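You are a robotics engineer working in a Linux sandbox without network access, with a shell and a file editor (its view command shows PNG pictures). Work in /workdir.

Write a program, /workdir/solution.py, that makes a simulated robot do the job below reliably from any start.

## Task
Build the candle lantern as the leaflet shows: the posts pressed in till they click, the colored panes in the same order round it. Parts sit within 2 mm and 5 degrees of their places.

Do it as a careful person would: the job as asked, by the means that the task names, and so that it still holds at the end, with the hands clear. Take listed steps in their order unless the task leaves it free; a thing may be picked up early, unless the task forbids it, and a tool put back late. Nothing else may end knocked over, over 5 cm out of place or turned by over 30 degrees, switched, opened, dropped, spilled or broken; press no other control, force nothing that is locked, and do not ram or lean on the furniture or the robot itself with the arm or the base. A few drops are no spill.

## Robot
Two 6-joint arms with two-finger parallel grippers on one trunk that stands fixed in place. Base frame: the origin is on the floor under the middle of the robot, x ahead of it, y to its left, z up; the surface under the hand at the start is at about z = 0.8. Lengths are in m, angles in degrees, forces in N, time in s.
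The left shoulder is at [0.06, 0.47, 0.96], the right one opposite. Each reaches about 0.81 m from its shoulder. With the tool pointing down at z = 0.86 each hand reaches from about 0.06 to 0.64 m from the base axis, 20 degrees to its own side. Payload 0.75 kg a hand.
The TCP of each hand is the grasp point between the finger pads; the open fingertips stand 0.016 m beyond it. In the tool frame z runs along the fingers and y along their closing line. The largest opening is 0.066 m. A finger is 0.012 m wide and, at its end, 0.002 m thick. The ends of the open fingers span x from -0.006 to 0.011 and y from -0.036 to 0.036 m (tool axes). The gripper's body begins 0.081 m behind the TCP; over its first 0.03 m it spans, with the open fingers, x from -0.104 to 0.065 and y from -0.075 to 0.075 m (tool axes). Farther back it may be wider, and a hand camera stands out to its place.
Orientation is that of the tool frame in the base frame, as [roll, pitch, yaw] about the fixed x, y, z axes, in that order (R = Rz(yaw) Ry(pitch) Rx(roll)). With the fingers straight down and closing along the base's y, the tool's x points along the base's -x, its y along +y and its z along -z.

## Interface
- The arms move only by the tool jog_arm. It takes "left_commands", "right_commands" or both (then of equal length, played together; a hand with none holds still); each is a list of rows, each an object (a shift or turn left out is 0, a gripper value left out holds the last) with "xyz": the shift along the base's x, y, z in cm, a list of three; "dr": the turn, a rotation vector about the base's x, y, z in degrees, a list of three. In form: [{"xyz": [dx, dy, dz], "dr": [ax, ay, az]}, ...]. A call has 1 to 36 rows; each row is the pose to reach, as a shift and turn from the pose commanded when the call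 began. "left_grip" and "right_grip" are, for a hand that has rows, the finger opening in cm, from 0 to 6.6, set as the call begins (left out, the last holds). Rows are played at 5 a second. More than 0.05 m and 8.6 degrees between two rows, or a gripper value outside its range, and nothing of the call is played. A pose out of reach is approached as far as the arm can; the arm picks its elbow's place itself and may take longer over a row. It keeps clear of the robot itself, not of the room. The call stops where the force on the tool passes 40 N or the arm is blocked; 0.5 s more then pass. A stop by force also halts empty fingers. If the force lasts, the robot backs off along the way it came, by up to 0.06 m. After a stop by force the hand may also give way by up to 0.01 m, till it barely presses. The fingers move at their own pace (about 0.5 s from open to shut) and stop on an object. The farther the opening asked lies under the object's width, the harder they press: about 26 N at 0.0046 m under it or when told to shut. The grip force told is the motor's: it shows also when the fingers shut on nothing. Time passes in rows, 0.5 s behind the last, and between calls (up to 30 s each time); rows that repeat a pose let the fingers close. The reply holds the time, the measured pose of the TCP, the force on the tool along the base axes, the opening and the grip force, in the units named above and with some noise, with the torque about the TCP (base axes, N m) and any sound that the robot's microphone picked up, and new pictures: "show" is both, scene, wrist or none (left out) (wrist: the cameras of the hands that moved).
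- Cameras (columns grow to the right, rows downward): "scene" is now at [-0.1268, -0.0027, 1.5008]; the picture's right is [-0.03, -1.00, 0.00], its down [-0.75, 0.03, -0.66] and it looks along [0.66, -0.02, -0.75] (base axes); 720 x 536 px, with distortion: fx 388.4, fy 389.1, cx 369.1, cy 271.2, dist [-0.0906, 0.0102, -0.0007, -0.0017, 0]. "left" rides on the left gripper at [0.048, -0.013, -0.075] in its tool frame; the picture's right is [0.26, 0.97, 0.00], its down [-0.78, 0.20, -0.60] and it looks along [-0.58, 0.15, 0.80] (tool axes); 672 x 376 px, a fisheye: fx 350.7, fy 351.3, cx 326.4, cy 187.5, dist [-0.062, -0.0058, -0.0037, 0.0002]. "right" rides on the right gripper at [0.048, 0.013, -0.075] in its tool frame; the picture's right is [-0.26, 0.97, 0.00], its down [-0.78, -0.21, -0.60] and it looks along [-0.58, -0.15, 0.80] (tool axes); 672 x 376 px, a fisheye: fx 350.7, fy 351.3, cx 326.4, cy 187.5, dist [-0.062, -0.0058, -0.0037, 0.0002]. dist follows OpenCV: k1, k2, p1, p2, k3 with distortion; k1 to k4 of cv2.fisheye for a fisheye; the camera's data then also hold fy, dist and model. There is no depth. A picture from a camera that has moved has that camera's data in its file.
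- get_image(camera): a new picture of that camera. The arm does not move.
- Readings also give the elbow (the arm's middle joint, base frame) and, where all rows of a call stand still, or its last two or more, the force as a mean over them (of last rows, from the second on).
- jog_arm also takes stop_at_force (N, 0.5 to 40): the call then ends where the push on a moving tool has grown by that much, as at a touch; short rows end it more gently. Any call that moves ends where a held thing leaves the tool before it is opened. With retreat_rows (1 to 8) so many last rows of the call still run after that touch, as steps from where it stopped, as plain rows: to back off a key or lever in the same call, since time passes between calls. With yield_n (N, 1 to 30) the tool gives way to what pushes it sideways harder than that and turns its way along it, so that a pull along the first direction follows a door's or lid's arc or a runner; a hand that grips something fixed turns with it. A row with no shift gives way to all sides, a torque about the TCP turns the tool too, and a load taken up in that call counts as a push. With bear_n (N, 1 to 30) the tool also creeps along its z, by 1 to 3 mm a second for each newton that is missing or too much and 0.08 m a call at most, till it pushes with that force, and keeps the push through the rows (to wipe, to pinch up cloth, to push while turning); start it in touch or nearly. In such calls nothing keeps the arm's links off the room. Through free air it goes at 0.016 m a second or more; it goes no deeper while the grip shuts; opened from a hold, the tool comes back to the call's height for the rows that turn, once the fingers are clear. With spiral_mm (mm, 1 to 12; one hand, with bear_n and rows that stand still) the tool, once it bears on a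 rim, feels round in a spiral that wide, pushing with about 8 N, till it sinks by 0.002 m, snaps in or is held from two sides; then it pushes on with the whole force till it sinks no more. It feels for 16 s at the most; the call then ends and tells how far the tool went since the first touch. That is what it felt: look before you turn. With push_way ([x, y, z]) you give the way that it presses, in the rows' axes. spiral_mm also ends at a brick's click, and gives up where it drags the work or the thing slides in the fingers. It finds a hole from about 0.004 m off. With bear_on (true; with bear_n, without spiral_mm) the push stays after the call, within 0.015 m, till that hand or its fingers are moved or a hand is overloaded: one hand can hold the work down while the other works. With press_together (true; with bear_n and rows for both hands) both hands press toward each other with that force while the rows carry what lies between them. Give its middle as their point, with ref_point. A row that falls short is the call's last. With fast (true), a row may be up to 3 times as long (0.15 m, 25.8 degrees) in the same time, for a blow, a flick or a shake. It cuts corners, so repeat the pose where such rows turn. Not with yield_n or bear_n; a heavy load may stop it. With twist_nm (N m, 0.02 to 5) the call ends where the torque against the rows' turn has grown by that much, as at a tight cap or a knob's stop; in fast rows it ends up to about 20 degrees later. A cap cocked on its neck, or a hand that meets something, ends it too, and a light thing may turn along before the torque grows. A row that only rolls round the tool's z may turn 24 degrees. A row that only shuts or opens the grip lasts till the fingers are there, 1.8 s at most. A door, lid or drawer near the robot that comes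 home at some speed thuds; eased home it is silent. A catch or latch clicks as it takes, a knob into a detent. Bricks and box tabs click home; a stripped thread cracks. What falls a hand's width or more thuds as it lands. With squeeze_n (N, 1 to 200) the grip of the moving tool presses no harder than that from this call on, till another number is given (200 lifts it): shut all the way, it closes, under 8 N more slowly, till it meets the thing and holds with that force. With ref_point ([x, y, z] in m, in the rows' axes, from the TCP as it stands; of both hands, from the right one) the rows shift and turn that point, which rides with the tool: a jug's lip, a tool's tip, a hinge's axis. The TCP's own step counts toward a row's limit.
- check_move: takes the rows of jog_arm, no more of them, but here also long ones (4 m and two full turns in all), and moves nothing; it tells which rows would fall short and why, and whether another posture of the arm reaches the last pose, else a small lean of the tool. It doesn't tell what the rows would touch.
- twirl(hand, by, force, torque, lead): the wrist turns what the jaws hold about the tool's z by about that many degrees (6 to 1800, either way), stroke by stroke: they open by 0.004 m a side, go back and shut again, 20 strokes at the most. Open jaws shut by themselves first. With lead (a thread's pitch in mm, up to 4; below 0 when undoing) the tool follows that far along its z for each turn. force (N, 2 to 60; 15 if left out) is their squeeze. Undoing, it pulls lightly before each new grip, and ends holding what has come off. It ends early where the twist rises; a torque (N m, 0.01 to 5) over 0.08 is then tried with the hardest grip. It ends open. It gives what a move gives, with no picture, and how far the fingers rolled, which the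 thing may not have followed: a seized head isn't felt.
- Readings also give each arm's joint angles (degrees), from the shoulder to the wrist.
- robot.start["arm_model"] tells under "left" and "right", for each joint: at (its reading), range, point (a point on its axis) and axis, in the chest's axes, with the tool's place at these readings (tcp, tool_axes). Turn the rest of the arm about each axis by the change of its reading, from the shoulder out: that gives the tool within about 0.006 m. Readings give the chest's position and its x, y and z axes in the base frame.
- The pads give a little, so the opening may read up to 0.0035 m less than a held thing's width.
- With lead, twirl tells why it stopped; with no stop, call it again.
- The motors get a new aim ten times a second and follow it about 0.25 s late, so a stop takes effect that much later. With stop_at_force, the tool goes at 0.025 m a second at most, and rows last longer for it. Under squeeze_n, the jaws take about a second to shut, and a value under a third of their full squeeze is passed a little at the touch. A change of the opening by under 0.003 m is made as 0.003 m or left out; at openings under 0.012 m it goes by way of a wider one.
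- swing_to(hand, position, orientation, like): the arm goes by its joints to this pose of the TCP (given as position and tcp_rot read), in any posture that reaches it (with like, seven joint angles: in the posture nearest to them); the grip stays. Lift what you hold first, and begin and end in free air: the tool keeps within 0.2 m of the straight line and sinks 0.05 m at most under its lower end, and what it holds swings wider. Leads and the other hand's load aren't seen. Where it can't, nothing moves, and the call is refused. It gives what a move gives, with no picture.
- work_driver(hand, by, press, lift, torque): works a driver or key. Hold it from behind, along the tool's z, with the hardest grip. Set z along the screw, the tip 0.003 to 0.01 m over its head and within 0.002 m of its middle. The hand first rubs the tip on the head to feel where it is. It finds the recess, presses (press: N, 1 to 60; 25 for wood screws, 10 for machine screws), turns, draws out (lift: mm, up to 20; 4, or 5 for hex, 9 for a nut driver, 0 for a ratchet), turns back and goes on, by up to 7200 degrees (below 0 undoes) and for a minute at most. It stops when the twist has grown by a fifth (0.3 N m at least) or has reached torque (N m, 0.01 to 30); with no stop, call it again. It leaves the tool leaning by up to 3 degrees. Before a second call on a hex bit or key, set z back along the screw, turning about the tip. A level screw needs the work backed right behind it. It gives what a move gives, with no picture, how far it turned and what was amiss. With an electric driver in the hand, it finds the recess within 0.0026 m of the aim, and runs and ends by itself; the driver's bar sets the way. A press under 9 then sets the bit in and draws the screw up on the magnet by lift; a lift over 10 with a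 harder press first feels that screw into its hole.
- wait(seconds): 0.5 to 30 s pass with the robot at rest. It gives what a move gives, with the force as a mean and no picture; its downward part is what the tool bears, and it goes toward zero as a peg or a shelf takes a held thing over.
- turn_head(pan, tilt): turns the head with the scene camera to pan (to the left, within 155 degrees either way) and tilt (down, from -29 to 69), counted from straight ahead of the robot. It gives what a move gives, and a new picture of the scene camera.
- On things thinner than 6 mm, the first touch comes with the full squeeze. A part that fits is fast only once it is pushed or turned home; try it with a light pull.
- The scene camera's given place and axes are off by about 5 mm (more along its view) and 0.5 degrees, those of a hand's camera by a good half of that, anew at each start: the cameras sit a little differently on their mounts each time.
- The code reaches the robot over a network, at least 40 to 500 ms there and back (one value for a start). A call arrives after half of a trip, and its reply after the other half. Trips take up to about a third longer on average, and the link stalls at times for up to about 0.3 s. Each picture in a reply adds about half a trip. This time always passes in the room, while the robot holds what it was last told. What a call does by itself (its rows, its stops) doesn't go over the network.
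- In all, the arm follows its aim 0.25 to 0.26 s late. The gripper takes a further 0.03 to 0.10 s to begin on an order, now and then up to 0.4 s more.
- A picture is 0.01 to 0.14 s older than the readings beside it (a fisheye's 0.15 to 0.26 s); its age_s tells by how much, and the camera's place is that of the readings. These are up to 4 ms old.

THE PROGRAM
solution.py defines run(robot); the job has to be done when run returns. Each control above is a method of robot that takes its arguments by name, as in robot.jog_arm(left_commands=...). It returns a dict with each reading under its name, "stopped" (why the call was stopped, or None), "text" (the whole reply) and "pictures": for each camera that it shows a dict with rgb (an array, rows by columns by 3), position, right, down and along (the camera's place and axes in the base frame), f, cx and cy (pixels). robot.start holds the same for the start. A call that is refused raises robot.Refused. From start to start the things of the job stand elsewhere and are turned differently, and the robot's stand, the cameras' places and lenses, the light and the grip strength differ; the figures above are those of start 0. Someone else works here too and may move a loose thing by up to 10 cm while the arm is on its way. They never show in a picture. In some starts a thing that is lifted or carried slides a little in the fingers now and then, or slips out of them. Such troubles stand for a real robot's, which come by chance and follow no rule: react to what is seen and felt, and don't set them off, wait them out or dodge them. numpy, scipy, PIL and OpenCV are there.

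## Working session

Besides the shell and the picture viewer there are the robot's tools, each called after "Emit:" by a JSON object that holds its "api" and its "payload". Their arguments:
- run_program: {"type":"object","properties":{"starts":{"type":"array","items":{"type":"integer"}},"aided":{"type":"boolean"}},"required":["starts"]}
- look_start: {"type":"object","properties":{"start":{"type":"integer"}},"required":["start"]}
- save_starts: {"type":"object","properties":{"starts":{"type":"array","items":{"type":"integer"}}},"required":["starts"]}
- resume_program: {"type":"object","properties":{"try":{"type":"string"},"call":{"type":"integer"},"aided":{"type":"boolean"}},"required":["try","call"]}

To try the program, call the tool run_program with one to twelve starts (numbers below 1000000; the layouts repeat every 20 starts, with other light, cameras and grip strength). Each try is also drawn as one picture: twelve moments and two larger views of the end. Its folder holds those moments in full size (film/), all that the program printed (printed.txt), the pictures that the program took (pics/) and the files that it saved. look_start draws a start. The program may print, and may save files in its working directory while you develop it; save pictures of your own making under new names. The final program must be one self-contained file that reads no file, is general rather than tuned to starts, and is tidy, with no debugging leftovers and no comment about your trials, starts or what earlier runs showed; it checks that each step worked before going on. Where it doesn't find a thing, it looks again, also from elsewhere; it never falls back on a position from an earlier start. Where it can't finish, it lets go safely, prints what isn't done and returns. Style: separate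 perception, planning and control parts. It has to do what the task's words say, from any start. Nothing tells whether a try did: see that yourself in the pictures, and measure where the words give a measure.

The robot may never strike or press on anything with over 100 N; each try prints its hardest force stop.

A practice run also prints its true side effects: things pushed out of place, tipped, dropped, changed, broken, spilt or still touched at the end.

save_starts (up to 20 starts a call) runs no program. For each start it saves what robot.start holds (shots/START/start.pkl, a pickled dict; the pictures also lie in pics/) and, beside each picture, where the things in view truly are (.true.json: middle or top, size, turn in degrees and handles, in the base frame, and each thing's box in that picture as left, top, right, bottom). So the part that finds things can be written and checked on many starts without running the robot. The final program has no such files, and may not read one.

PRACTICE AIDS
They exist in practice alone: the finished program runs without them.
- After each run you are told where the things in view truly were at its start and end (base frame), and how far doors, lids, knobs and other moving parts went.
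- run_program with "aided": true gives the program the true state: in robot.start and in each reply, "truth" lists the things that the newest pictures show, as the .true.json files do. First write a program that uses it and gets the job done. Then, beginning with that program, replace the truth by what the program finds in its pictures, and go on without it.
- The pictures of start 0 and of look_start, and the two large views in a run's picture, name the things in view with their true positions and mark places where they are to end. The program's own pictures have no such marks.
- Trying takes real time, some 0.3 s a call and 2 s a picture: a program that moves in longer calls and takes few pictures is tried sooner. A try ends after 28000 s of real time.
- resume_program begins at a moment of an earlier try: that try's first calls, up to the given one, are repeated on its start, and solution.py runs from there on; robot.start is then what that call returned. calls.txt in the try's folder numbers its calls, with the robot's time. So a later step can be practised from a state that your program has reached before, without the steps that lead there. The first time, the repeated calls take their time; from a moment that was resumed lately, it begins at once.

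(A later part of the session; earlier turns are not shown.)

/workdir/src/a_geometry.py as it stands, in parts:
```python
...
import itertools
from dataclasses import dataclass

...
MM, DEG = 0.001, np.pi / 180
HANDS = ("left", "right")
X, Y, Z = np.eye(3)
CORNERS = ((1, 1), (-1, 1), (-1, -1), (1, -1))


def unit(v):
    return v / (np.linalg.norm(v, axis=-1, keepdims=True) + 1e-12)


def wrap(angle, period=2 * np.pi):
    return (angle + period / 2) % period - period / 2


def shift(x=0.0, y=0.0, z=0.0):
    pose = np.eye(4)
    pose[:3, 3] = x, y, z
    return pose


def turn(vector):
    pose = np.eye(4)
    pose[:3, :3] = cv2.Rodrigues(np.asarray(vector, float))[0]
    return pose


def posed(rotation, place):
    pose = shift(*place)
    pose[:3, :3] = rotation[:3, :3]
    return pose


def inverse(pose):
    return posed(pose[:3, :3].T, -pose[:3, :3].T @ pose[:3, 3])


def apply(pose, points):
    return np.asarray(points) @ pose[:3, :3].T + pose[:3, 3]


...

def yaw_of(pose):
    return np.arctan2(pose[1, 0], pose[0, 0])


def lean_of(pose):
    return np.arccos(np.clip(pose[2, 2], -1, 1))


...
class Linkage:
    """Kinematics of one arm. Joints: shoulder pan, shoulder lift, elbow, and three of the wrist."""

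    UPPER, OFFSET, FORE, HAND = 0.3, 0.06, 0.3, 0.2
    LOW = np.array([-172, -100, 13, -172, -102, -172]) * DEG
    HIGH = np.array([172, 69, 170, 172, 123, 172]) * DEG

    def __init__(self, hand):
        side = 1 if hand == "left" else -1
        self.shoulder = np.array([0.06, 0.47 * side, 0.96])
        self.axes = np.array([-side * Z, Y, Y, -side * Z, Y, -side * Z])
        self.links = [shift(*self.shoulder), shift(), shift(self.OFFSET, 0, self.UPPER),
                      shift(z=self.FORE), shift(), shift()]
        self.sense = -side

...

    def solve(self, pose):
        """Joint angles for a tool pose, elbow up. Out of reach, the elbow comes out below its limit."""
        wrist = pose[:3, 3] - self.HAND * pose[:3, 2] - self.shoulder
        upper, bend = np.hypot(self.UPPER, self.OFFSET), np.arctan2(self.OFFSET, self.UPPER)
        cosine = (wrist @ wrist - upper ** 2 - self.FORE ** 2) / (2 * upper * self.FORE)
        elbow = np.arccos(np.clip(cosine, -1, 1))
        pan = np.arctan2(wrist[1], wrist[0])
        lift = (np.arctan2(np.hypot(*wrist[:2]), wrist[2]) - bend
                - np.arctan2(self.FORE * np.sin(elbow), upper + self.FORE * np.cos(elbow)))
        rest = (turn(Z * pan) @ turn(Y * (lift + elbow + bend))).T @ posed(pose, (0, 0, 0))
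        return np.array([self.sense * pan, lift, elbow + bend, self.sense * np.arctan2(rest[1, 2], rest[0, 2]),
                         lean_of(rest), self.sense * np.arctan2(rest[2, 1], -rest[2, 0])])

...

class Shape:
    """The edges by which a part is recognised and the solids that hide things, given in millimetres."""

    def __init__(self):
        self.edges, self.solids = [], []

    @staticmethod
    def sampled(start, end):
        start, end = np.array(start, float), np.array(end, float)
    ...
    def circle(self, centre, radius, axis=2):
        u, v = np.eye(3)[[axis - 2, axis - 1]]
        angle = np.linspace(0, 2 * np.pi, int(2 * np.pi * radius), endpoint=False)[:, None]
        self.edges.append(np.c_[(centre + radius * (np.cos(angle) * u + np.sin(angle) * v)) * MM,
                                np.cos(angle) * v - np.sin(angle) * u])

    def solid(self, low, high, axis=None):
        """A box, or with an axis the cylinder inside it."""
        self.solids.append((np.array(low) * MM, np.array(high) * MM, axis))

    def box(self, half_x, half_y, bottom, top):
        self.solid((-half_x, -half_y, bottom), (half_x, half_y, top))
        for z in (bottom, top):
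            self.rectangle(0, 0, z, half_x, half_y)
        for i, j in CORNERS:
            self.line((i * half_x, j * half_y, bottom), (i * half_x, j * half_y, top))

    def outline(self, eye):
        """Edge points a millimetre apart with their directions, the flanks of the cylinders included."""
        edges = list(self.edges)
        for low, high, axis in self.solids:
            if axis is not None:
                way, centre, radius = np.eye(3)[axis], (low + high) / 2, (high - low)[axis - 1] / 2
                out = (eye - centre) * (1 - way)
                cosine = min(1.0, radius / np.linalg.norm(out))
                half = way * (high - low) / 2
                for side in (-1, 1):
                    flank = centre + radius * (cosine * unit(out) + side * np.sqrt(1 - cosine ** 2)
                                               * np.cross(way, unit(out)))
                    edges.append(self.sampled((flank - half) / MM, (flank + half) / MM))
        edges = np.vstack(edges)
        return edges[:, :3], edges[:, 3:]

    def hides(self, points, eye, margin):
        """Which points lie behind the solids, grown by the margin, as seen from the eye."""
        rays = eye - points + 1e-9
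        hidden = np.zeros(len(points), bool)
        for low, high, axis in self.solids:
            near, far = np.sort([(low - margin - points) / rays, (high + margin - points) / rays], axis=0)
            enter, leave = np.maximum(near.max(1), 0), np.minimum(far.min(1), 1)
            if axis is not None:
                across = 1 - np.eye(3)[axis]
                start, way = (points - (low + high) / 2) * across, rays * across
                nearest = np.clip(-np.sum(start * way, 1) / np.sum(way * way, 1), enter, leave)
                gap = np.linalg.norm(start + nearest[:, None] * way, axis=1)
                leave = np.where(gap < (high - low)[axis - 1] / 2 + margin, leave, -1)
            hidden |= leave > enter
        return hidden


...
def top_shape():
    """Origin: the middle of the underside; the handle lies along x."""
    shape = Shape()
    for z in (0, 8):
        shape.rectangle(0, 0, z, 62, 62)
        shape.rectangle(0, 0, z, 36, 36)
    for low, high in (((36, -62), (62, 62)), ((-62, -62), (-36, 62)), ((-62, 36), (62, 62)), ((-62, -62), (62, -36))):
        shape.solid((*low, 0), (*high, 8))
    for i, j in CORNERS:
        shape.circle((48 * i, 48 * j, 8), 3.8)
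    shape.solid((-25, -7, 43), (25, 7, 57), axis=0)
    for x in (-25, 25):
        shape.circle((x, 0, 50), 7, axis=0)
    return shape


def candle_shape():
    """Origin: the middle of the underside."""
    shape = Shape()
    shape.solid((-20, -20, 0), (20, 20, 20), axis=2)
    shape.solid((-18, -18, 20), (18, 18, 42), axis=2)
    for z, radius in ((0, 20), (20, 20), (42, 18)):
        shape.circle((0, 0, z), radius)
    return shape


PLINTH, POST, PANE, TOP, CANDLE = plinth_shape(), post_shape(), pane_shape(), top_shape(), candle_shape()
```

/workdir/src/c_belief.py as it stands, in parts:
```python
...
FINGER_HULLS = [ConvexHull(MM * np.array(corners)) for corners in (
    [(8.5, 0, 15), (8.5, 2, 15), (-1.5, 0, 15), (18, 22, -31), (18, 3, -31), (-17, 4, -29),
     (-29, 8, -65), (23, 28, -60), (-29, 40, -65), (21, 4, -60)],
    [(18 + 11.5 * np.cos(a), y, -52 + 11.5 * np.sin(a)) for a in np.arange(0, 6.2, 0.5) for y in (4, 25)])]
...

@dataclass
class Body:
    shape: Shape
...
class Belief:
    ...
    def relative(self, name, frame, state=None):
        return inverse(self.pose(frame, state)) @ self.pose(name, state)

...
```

View /workdir/tmp/m.png

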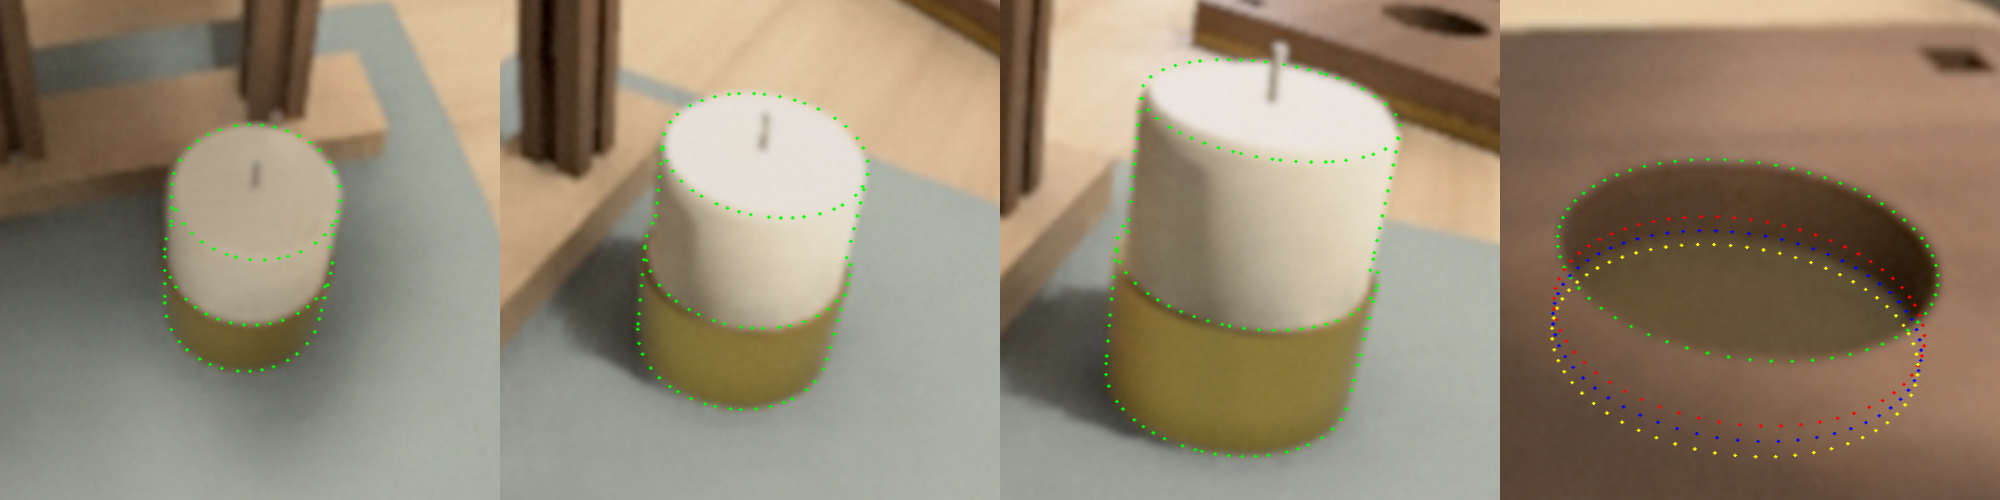

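```bash
cd /workdir && python3 - <<'E'
import re
s=open('src/a_geometry.py').read()
s=s.replace('''CORNERS = ((1, 1), (-1, 1), (-1, -1), (1, -1))
''','''CORNERS = ((1, 1), (-1, 1), (-1, -1), (1, -1))
TABLE, BOARD_TOP, PLINTH_TOP = 0.8, 0.808, 0.818
''')
s=s.replace('''def yaw_of(pose):''','''def raised(pose, height):
    return shift(z=height) @ pose


def level(x, y, z, yaw):
    return posed(turn(Z * yaw), (x, y, z))


def yaw_of(pose):''')
a=s.index('    LOW = np.array'); b=s.index('    def __init__(self, hand):')
s=s[:a]+'''    LOW = np.array([-165, -95, 22, -165, 12, -166]) * DEG
    HIGH = np.array([165, 67, 150, 165, 120, 166]) * DEG
    ROOMY = np.array([10, 5, 28, 90, 8, 25]) * DEG

'''+s[b:]
a=s.index('    def solve(self, pose):'); b=s.index('class Shape:')
s=s[:a]+'''    def solve(self, poses):
        """Joint angles for tool poses, elbow up. Out of reach, the elbow comes out below its limit."""
        wrist = poses[..., :3, 3] - self.HAND * poses[..., :3, 2] - self.shoulder
        x, y, z = np.moveaxis(wrist, -1, 0)
        upper, bend = np.hypot(self.UPPER, self.OFFSET), np.arctan2(self.OFFSET, self.UPPER)
        cosine = (np.sum(wrist ** 2, -1) - upper ** 2 - self.FORE ** 2) / (2 * upper * self.FORE)
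        pan, elbow = np.arctan2(y, x), np.arccos(np.clip(cosine, -1, 1))
        upper_pitch = (np.arctan2(np.hypot(x, y), z)
                       - np.arctan2(self.FORE * np.sin(elbow), upper + self.FORE * np.cos(elbow)))
        pitch = upper_pitch + elbow
        along = np.stack([np.sin(pitch) * np.cos(pan), np.sin(pitch) * np.sin(pan), np.cos(pitch)], -1)
        across = np.stack([-np.sin(pan), np.cos(pan), 0 * pan], -1)
        rest = np.stack([np.cross(across, along), across, along], -2) @ poses[..., :3, :3]
        return np.stack([self.sense * pan, upper_pitch - bend, elbow + bend,
                         self.sense * np.arctan2(rest[..., 1, 2], rest[..., 0, 2]),
                         np.arccos(np.clip(rest[..., 2, 2], -1, 1)),
                         self.sense * np.arctan2(rest[..., 2, 1], -rest[..., 2, 0])], -1)

    def strain(self, poses, spare=0.0):
        """A cost that grows toward the joints' limits; infinite without the spare share of room to them."""
        joints = self.solve(poses)
        room = np.minimum(joints - self.LOW, self.HIGH - joints) / self.ROOMY
        return np.where(room.min(-1) > spare, 2 * np.sum(np.maximum(1 - room, 0) ** 2, -1), np.inf)


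'''+s[b:]
s=s.replace('''    def hides(self, points, eye, margin):''','''    def cloud(self):
        """A thinned set of points on the part."""
        return self.outline(np.ones(3))[0][::7]

    def distance(self, points):
        """How near the points come to the solids; negative inside them."""
        low, high = np.array([solid[:2] for solid in self.solids]).transpose(1, 0, 2)
        points = points[np.all((points > low.min(0) - 0.04) & (points < high.max(0) + 0.04), axis=1), None]
        gaps = np.maximum(low - points, points - high)
        return np.min(np.linalg.norm(gaps.clip(0), axis=2) + gaps.max(2).clip(max=0), initial=0.04)

    def hides(self, points, eye, margin):''')
s=s.replace('''    for x in (-25, 25):
        shape.circle((x, 0, 50), 7, axis=0)
''','''    for side in (-1, 1):
        shape.circle((25 * side, 0, 50), 7, axis=0)
        shape.solid(*np.sort([(25 * side, -2, 47), (50 * side, 2, 52)], axis=0))
        shape.solid(*np.sort([(45 * side, -2, 8), (50 * side, 2, 47)], axis=0))
''')
a=s.index('    shape.solid((-20, -20, 0)'); b=s.index('PLINTH, POST, PANE')
s=s[:a]+'''    shape.solid((-20, -20, 0), (20, 20, 22), axis=2)
    shape.solid((-18.7, -18.7, 22), (18.7, 18.7, 47.5), axis=2)
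    for z, radius in ((0, 20), (22, 19), (47.5, 18.7)):
        shape.circle((0, 0, z), radius)
    return shape


def board_shape():
    """The mat under a rack. Origin: the middle of the upper face; its long sides lie along y."""
    shape = Shape()
    shape.box(102.5, 160, -8, 0)
    return shape


'''+s[b:].rstrip()+'\nBOARD = board_shape()\n'
open('src/a_geometry.py','w').write(s)
E
cat > src/g_plan.py <<'E'


# ======================================================================================
# Planning: the leaflet's steps, grips, routes, and where the lantern has to stand for them
# ======================================================================================

DOWN = turn(Y * np.pi)


def grip(along, height, tilt, roll=0):
    """The tool in a part's frame, from millimetres and degrees; it leans toward its camera's side."""
    return shift(along * MM, 0, height * MM) @ turn(X * roll * DEG) @ turn(-Y * tilt * DEG) @ DOWN @ shift(x=-3 * MM)


@dataclass
class Kind:
    """How a kind of part is handled."""
    shape: Shape
    grips: list
    symmetry: int       # turns about its z axis that leave it alike
    width: float        # between the pads
    opening: float      # of the fingers on their way to it
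    lift: float = 0.0   # that frees it from its rack
    depth: float = 0.0  # from the rim of its place down to its seat
    foot: float = 0.0   # height of the face that goes in first
    half: float = 0.0   # half the length of that face
    play: float = 0.0   # to each side, in its place

    def turns(self):
        return np.array([turn(Z * 2 * np.pi * k / self.symmetry) for k in range(self.symmetry)])

    def holds(self):
        """Tool poses in the part's frame, by turn and grip."""
        return self.turns()[:, None] @ np.array(self.grips)

    def awkwardness(self):
        return np.array([(lean_of(pose @ DOWN) / (30 * DEG)) ** 2 for pose in self.grips])


KINDS = {
    "plinth": Kind(PLINTH, [turn(Z * yaw) @ shift(y=side * 41 * MM) @ grip(8 * np.tan(-tilt * DEG), 8 - tilt / 15, tilt)
                            for yaw in (0,) for side in (-1, 1) for tilt in (0, 15, 30)], 4, 42 * MM, 60 * MM),
    "candle": Kind(CANDLE, [grip(0, 42, 0), grip(0, 40, 15), grip(0, 40, 30), grip(0, 38, 45), grip(0, 32, 60)],
                   12, 37.5 * MM, 62 * MM, lift=15 * MM, depth=11 * MM, play=0.85 * MM),
    "post": Kind(POST, [grip(0, 62, 0), grip(0, 68, 15), grip(0, 80, 25), grip(0, 80, 38), grip(0, 70, 60)],
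                 4, 16 * MM, 42 * MM, lift=25 * MM, depth=10 * MM, foot=-10 * MM, half=4.5 * MM, play=0.35 * MM),
    "pane": Kind(PANE, [grip(-20, 86, 0), grip(12, 86, 15), grip(6, 87, 25), grip(8, 88, 35)],
                 2, 3 * MM, 24 * MM, lift=25 * MM, depth=100 * MM, half=43 * MM, play=0.5 * MM),
    "top": Kind(TOP, [grip(-10 if tilt == 0 else 0, 54 if roll == 0 else 52, tilt, roll) for tilt in (0, 15, 30, 45)
                      for roll in (0, -20, 20, -35, 35)],
                2, 14 * MM, 44 * MM, lift=15 * MM, depth=11 * MM, half=30 * MM, play=1.5 * MM),
}


def kind_of(name):
    return KINDS[name.split()[-1]]


@dataclass
class Step:
    """A part, the hand that fits it and its seat in the lantern's frame."""
    name: str
    hand: str
    seat: np.ndarray
    any_side: bool = False  # the lantern still looks alike from all four sides

    @property
    def kind(self):
        return kind_of(self.name)


STEPS = [
    Step("candle", "left", shift(z=-11 * MM), any_side=True),
    Step("first post", "left", shift(48 * MM, 48 * MM), any_side=True),
    Step("second post", "left", shift(48 * MM, -48 * MM)),
    Step("third post", "left", shift(-48 * MM, 48 * MM)),
    Step("fourth post", "left", shift(-48 * MM, -48 * MM)),
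    Step("pink pane", "right", level(-48 * MM, 0, 0, 90 * DEG), any_side=True),
    Step("blue pane", "right", level(0, 48 * MM, 0, 0)),
    Step("green pane", "right", level(0, -48 * MM, 0, 0)),
    Step("yellow pane", "right", level(48 * MM, 0, 0, 90 * DEG)),
    Step("top", "right", shift(z=100 * MM)),
]


def gripper_cloud(opening):
    """Points on the fingers and, with a margin, on the gripper's body, in the tool's frame."""
    blade = FINGER_HULLS[0]
    ends = blade.points[np.unique(np.sort(blade.simplices[:, [[0, 1], [1, 2], [2, 0]]].reshape(-1, 2)), axis=0)]
    finger = np.vstack([*np.linspace(ends[:, 0], ends[:, 1], 7), FINGER_HULLS[1].points[::2]]) + Y * opening / 2
    body = np.mgrid[-108:70:16, -79:80:15.8, -109:-76:16].reshape(3, -1).T
    body = body[(body[:, 2] == -77) | (np.abs(body[:, 0] + 20) == 88) | (np.abs(body[:, 1]) > 78)]
    wrist = np.mgrid[-60:61:30, -60:61:30, -220:-120:30].reshape(3, -1).T
    return np.vstack([finger, finger * (1, -1, 1), body * MM, wrist * MM])


class Obstacles:
    """Shapes at their poses, and the table."""

    def __init__(self, items):
        self.items = [(shape, inverse(pose)) for shape, pose in items]

    def clearance(self, points):
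        return min([points[:, 2].min() - TABLE] + [shape.distance(apply(view, points)) for shape, view in self.items])

    def crowding(self, tool, cloud):
        """A cost that grows as the gripper comes near something; infinite where it would touch."""
        gap = self.clearance(apply(tool, cloud))
        return np.inf if gap < 1 * MM else max(0.0, 1 - gap / (10 * MM)) ** 2


def squares_gap(stands, pose, half):
    """The gap between the plinth, at each of the stands, and a rectangle on the table."""
    local = inverse(level(*pose[:3, 3], yaw_of(pose))) @ stands
    centres, axes = local[:, :2, 3], local[:, :2, :2]
    along_rectangle = np.abs(centres) - half - 62 * MM * np.abs(axes).sum(2)
    along_plinth = np.abs(np.einsum("ni,nij->nj", centres, axes)) - 62 * MM - np.einsum("i,nij->nj", half, np.abs(axes))
    return np.maximum(along_rectangle.max(1), along_plinth.max(1))


class Planner:
    """Chooses grips, routes and stands from what is believed. It moves nothing."""

    HEADROOM, ROUTE_GAP, STAND_GAP, SPARE = 16 * MM, 20 * MM, 8 * MM, 0.45

    def __init__(self, belief):
        self.belief, self.linkages = belief, belief.linkages
        self.boards, self.quarter = [], np.eye(4)

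    @property
    def lantern(self):
        return self.belief.pose("plinth") @ self.quarter

    def seated(self):
        return [name for name, body in self.belief.bodies.items() if body.parent == "plinth"]

    def obstacles(self, *without):
        parts = [(body.shape, self.belief.pose(name)) for name, body in self.belief.bodies.items()
                 if name not in without and body.parent not in HANDS]
        return Obstacles(parts + [(BOARD, pose) for pose in self.boards])

    # Grips

    def hold_costs(self, hand, kind, pose, rise, obstacles, opening):
        """By turn and grip: the cost of holding a part at this pose and raising it."""
        tools, cloud = pose @ kind.holds(), gripper_cloud(opening)
        costs = np.maximum(self.linkages[hand].strain(tools), self.linkages[hand].strain(raised(tools, rise)))
        for index in zip(*np.nonzero(np.isfinite(costs))):
            costs[index] += obstacles.crowding(tools[index], cloud)
        return costs

    def pick_costs(self, step):
        kind = step.kind
        return kind.awkwardness() + self.hold_costs(step.hand, kind, self.belief.pose(step.name), kind.lift,
                                                    self.obstacles(step.name), kind.opening)

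    def choose_hold(self, step):
        """The tool's pose in the part's frame that serves best to take it and to fit it, or None."""
        kind, picks = step.kind, self.pick_costs(step)
        costs = picks + self.hold_costs(step.hand, kind, self.lantern @ step.seat, kind.depth + self.HEADROOM,
                                        self.obstacles(step.name), kind.width + 10 * MM).min(0)
        best = np.unravel_index(costs.argmin(), costs.shape)
        return kind.holds()[best] if np.isfinite(costs[best]) else None

    def choose_seat(self, step):
        """Among the turns of the seat that are alike: the best for the part as it is held, or None."""
        kind = replace(step.kind, grips=[self.belief.relative(step.hand, step.name)])
        costs = self.hold_costs(step.hand, kind, self.lantern @ step.seat, kind.depth + self.HEADROOM / 2,
                                self.obstacles(), kind.width)[:, 0]
        return self.quarter @ step.seat @ kind.turns()[costs.argmin()] if np.isfinite(costs.min()) else None

    # Routes

    def within_reach(self, hand, tool, pivot):
        """The pose, leaned toward the shoulder about the pivot as far as the arm's reach requires."""
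        axis = unit(np.cross(pivot - self.linkages[hand].shoulder, Z))
        leaned = np.array([shift(*pivot) @ turn(axis * angle) @ shift(*-pivot) @ tool
                           for angle in np.arange(0, 80, 2) * DEG])
        return leaned[np.argmax(self.linkages[hand].solve(leaned)[:, 2] > Linkage.LOW[2] + 2 * DEG)]

    def load(self, hand, opening):
        """Points on the gripper and on what it holds, in the tool's frame."""
        held = [apply(self.belief.relative(name, hand), body.shape.cloud())
                for name, body in self.belief.bodies.items() if body.parent == hand]
        return np.vstack([gripper_cloud(opening), *held])

    def route(self, hand, goal, opening):
        """Tool poses that lead up, across and down to the goal, no higher than it takes to keep clear."""
        linkage, cloud, obstacles = self.linkages[hand], self.load(hand, opening), self.obstacles()

        def climb(tool, height):
            points = apply(tool, cloud)
            lowest = points[points[:, 2].argmin()]
            rises = np.linspace(0, max(0, height - lowest[2]), 2 + int(max(0, height - lowest[2]) / (25 * MM)))
            return [self.within_reach(hand, raised(tool, rise), lowest + Z * rise) for rise in rises]

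        routes = []
        for height in np.arange(0.8, 1.03, 0.03):
            up, down = climb(self.belief.pose(hand), height), climb(goal, height)
            first, last = linkage.solve(up[-1]), linkage.solve(down[-1])
            count = 2 + int(np.max(np.abs(last - first) / (np.array([3, 3, 5, 6, 6, 6.5]) * DEG)))
            across = [linkage.tool(joints) for joints in np.linspace(first, last, count)]
            gap = min(obstacles.clearance(apply(tool, cloud)) for tool in across)
            routes.append((gap, up[1:] + across + down[::-1]))
            if gap > self.ROUTE_GAP:
                break
        return max(routes, key=lambda route: route[0])[1]

    def viewpoints(self, hand, target):
        """Tool poses from which the hand's camera sees the target between the fingers, the best first."""
        linkage, eye = self.linkages[hand], self.belief.mounts[hand][:3, 3]
        heading, obstacles = yaw_of(posed(np.outer(target - linkage.shoulder, X), target)), self.obstacles()
        cloud, views = gripper_cloud(66 * MM), []
        for yaw, tilt, distance in itertools.product(range(-60, 61, 20), range(0, 41, 10), (0.23, 0.27, 0.32)):
            rotation = turn(Z * (heading + yaw * DEG)) @ turn(-Y * tilt * DEG) @ DOWN
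            tool = posed(rotation, target - apply(rotation, eye * (1, 0, 1) + distance * np.array([-0.5, 0, 0.87])))
            cost = linkage.strain(tool) + (yaw / 60) ** 2 + (tilt / 30) ** 2 + 10 * distance
            if np.isfinite(cost) and obstacles.clearance(apply(tool, cloud)) > self.ROUTE_GAP:
                views.append((cost, tool))
        return [tool for _, tool in sorted(views, key=lambda view: view[0])]

    # Stands

    def stand_costs(self, steps, stands, spare):
        """By step and stand of the lantern: the cost of the best way to do the step."""
        costs = []
        for step in steps:
            kind, linkage = step.kind, self.linkages[step.hand]
            earlier = Obstacles([(PLINTH, self.lantern)] + [(other.kind.shape, self.lantern @ other.seat)
                                                            for other in STEPS[:STEPS.index(step)]])
            cloud, holds = gripper_cloud(kind.width + 10 * MM), step.seat @ kind.holds()
            fixed = self.pick_costs(step).min(0) + [[earlier.crowding(self.lantern @ hold, cloud) for hold in row]
                                                    for row in holds]
            tools = stands[:, None] @ holds[np.isfinite(fixed)]
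            strain = np.maximum(linkage.strain(tools, spare),
                                linkage.strain(raised(tools, kind.depth + self.HEADROOM), spare))
            costs.append(np.min(strain + fixed[np.isfinite(fixed)], axis=1, initial=np.inf))
        return np.array(costs)

    @staticmethod
    def merits(costs):
        """For each stand: how many steps in a row it serves, and a score that puts that number first."""
        served = np.cumprod(np.isfinite(costs), axis=0).astype(bool)
        return served.sum(0), np.where(served, 100 - costs, 0).sum(0)

    def stand_gaps(self, stands):
        """How far the lantern would be from the boards, the loose parts and the end of the known table."""
        gaps = [squares_gap(stands, pose, np.array([102.5, 160]) * MM) for pose in self.boards]
        for name, body in self.belief.bodies.items():
            if body.parent is None and name != "plinth":
                pose = self.belief.pose(name)
                flat = level(*pose[:3, 3], yaw_of(pose))
                points = apply(inverse(flat) @ pose, body.shape.cloud())[:, :2]
                gaps.append(squares_gap(stands, flat @ shift(*(points.min(0) + points.max(0)) / 2), np.ptp(points, 0) / 2))
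        known = np.array([pose[0, 3] for pose in self.boards])
        extent = 62 * MM * np.abs(stands[:, 0, :2]).sum(1)
        gaps += [stands[:, 0, 3] - extent - known.mean() + 115 * MM, known.mean() + 125 * MM - stands[:, 0, 3] - extent]
        return np.min(gaps, axis=0)

    def free_stands(self, yaws):
        """Stands between the boards, a centimetre apart."""
        sides = [pose[:2, 3] for pose in self.boards]
        (x, y), half = np.mean(sides, axis=0), np.ptp(sides, axis=0)[1] / 2
        stands = np.array([level(x + dx, y + dy, PLINTH_TOP, yaw) for yaw in yaws
                           for dx in np.arange(-0.06, 0.061, 0.01) for dy in np.arange(0.2 - half, half - 0.2, 0.01)])
        return stands[self.stand_gaps(stands) > self.STAND_GAP]

    def choose_quarter(self, steps):
        """While the lantern is alike from all sides, names its sides as suits the coming steps best."""
        if steps[0].any_side:
            quarters = KINDS["plinth"].turns()
            self.quarter = quarters[self.merits(self.stand_costs(steps, self.belief.pose("plinth") @ quarters, 0.1))[1].argmax()]

    def better_stand(self, steps):
        """Where the lantern should be slid for the coming steps, or None if it may stay."""
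        self.choose_quarter(steps)
        now = self.lantern
        served = self.merits(self.stand_costs(steps, now[None], 0.1))[0][0]
        if served == len(steps) or (served and not steps[0].any_side):
            return None
        period = 90 * DEG if steps[0].any_side else 360 * DEG
        stands = self.free_stands(yaw_of(now) + np.arange(0, 360, 7.5) * DEG)
        turns = wrap(np.arctan2(stands[:, 1, 0], stands[:, 0, 0]) - yaw_of(now), period)
        effort = np.abs(turns) / (90 * DEG) + np.linalg.norm(stands[:, :2, 3] - now[:2, 3], axis=1) / 0.1
        for spare in (self.SPARE, self.SPARE / 2):
            counts, scores = self.merits(self.stand_costs(steps, stands, spare))
            if counts.max(initial=0) > served:
                best = np.argmax(scores - effort)
                return level(*stands[best, :3, 3], yaw_of(now) + turns[best])
        return None

    def slide_path(self, goal, turning):
        """Stands on the way to the goal; where a turning corner needs room, the way gives it."""
        now = self.lantern
        count = 2 + int(max(abs(turning) / (6 * DEG), np.linalg.norm(goal[:2, 3] - now[:2, 3]) / 0.012))
        steps = np.array([shift(x, y) for x, y in np.mgrid[-0.04:0.041:0.004, -0.06:0.061:0.004].reshape(2, -1).T])
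        path = [now]
        for share in np.linspace(0, 1, count)[1:]:
            stands = steps @ level(*(now + share * (goal - now))[:3, 3], yaw_of(now) + share * turning)
            lack = np.maximum(0, self.STAND_GAP - self.stand_gaps(stands))
            path.append(stands[np.argmin(np.linalg.norm(steps[:, :2, 3], axis=1) + 5 * lack)])
        return np.array(path)

    def choose_stroke(self, goal, favourite):
        """Hand, handle, hold and stands of the stroke that slides the lantern farthest toward the goal."""
        seated, strokes = self.seated(), []
        turning = wrap(yaw_of(goal) - yaw_of(self.lantern))
        for way in [turning] + [turning - np.sign(turning) * 2 * np.pi] * int(abs(turning) > 150 * DEG):
            path = self.slide_path(goal, way)
            for hand, name in itertools.product(HANDS, seated or ["plinth"]):
                kind = kind_of(name)
                holds = kind.holds().reshape(-1, 4, 4)
                tools = (path @ inverse(self.lantern) @ self.belief.pose(name))[:, None] @ holds
                strain = self.linkages[hand].strain(tools, 0.15)
                reached = np.cumprod(np.isfinite(strain), axis=0).astype(bool)
                for index in np.nonzero(reached[1])[0]:
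                    count = reached[:, index].sum()
                    cost = (strain[:count, index].max() + np.tile(kind.awkwardness(), kind.symmetry)[index]
                            + 2 * (hand != favourite) + {"pane": 4, "candle": 8}.get(name.split()[-1], 0))
                    strokes.append((cost + 12 * (1 - count / len(path)) + 4 * (count < len(path)), hand, name,
                                    holds[index], path[:count], tools[:count, index]))
        loose = self.obstacles("plinth", *seated)
        for _, hand, name, hold, stands, tools in sorted(strokes, key=lambda stroke: stroke[0]):
            cloud = gripper_cloud(kind_of(name).opening)
            if (np.isfinite(self.obstacles(name).crowding(tools[0], cloud))
                    and all(np.isfinite(loose.crowding(tool, cloud)) for tool in tools)):
                return hand, name, hold, stands
        return None
E
sed -i 's/from dataclasses import dataclass/from dataclasses import dataclass, replace/; ' src/a_geometry.py; sed -i 's/^@dataclass\nclass Step/X/' src/g_plan.py
python3 - <<'E'
s=open('/workdir/src/g_plan.py').read()
s=s.replace('@dataclass\nclass Step','@dataclass(eq=False)\nclass Step')
s=s.replace('''Kind(PLINTH, [turn(Z * yaw) @ shift(y=side * 41 * MM) @ grip(8 * np.tan(-tilt * DEG), 8 - tilt / 15, tilt)
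                            for yaw in (0,) for side in (-1, 1) for tilt in (0, 15, 30)], 4, 42 * MM, 60 * MM),''','''Kind(PLINTH, [shift(y=side * 41 * MM) @ grip(-tilt / 5, 8 - tilt / 30, tilt)
                            for side in (-1, 1) for tilt in (0, 15, 30)], 4, 42 * MM, 58 * MM),''')
open('/workdir/src/g_plan.py','w').write(s)
E
```

```text
(no output)
```

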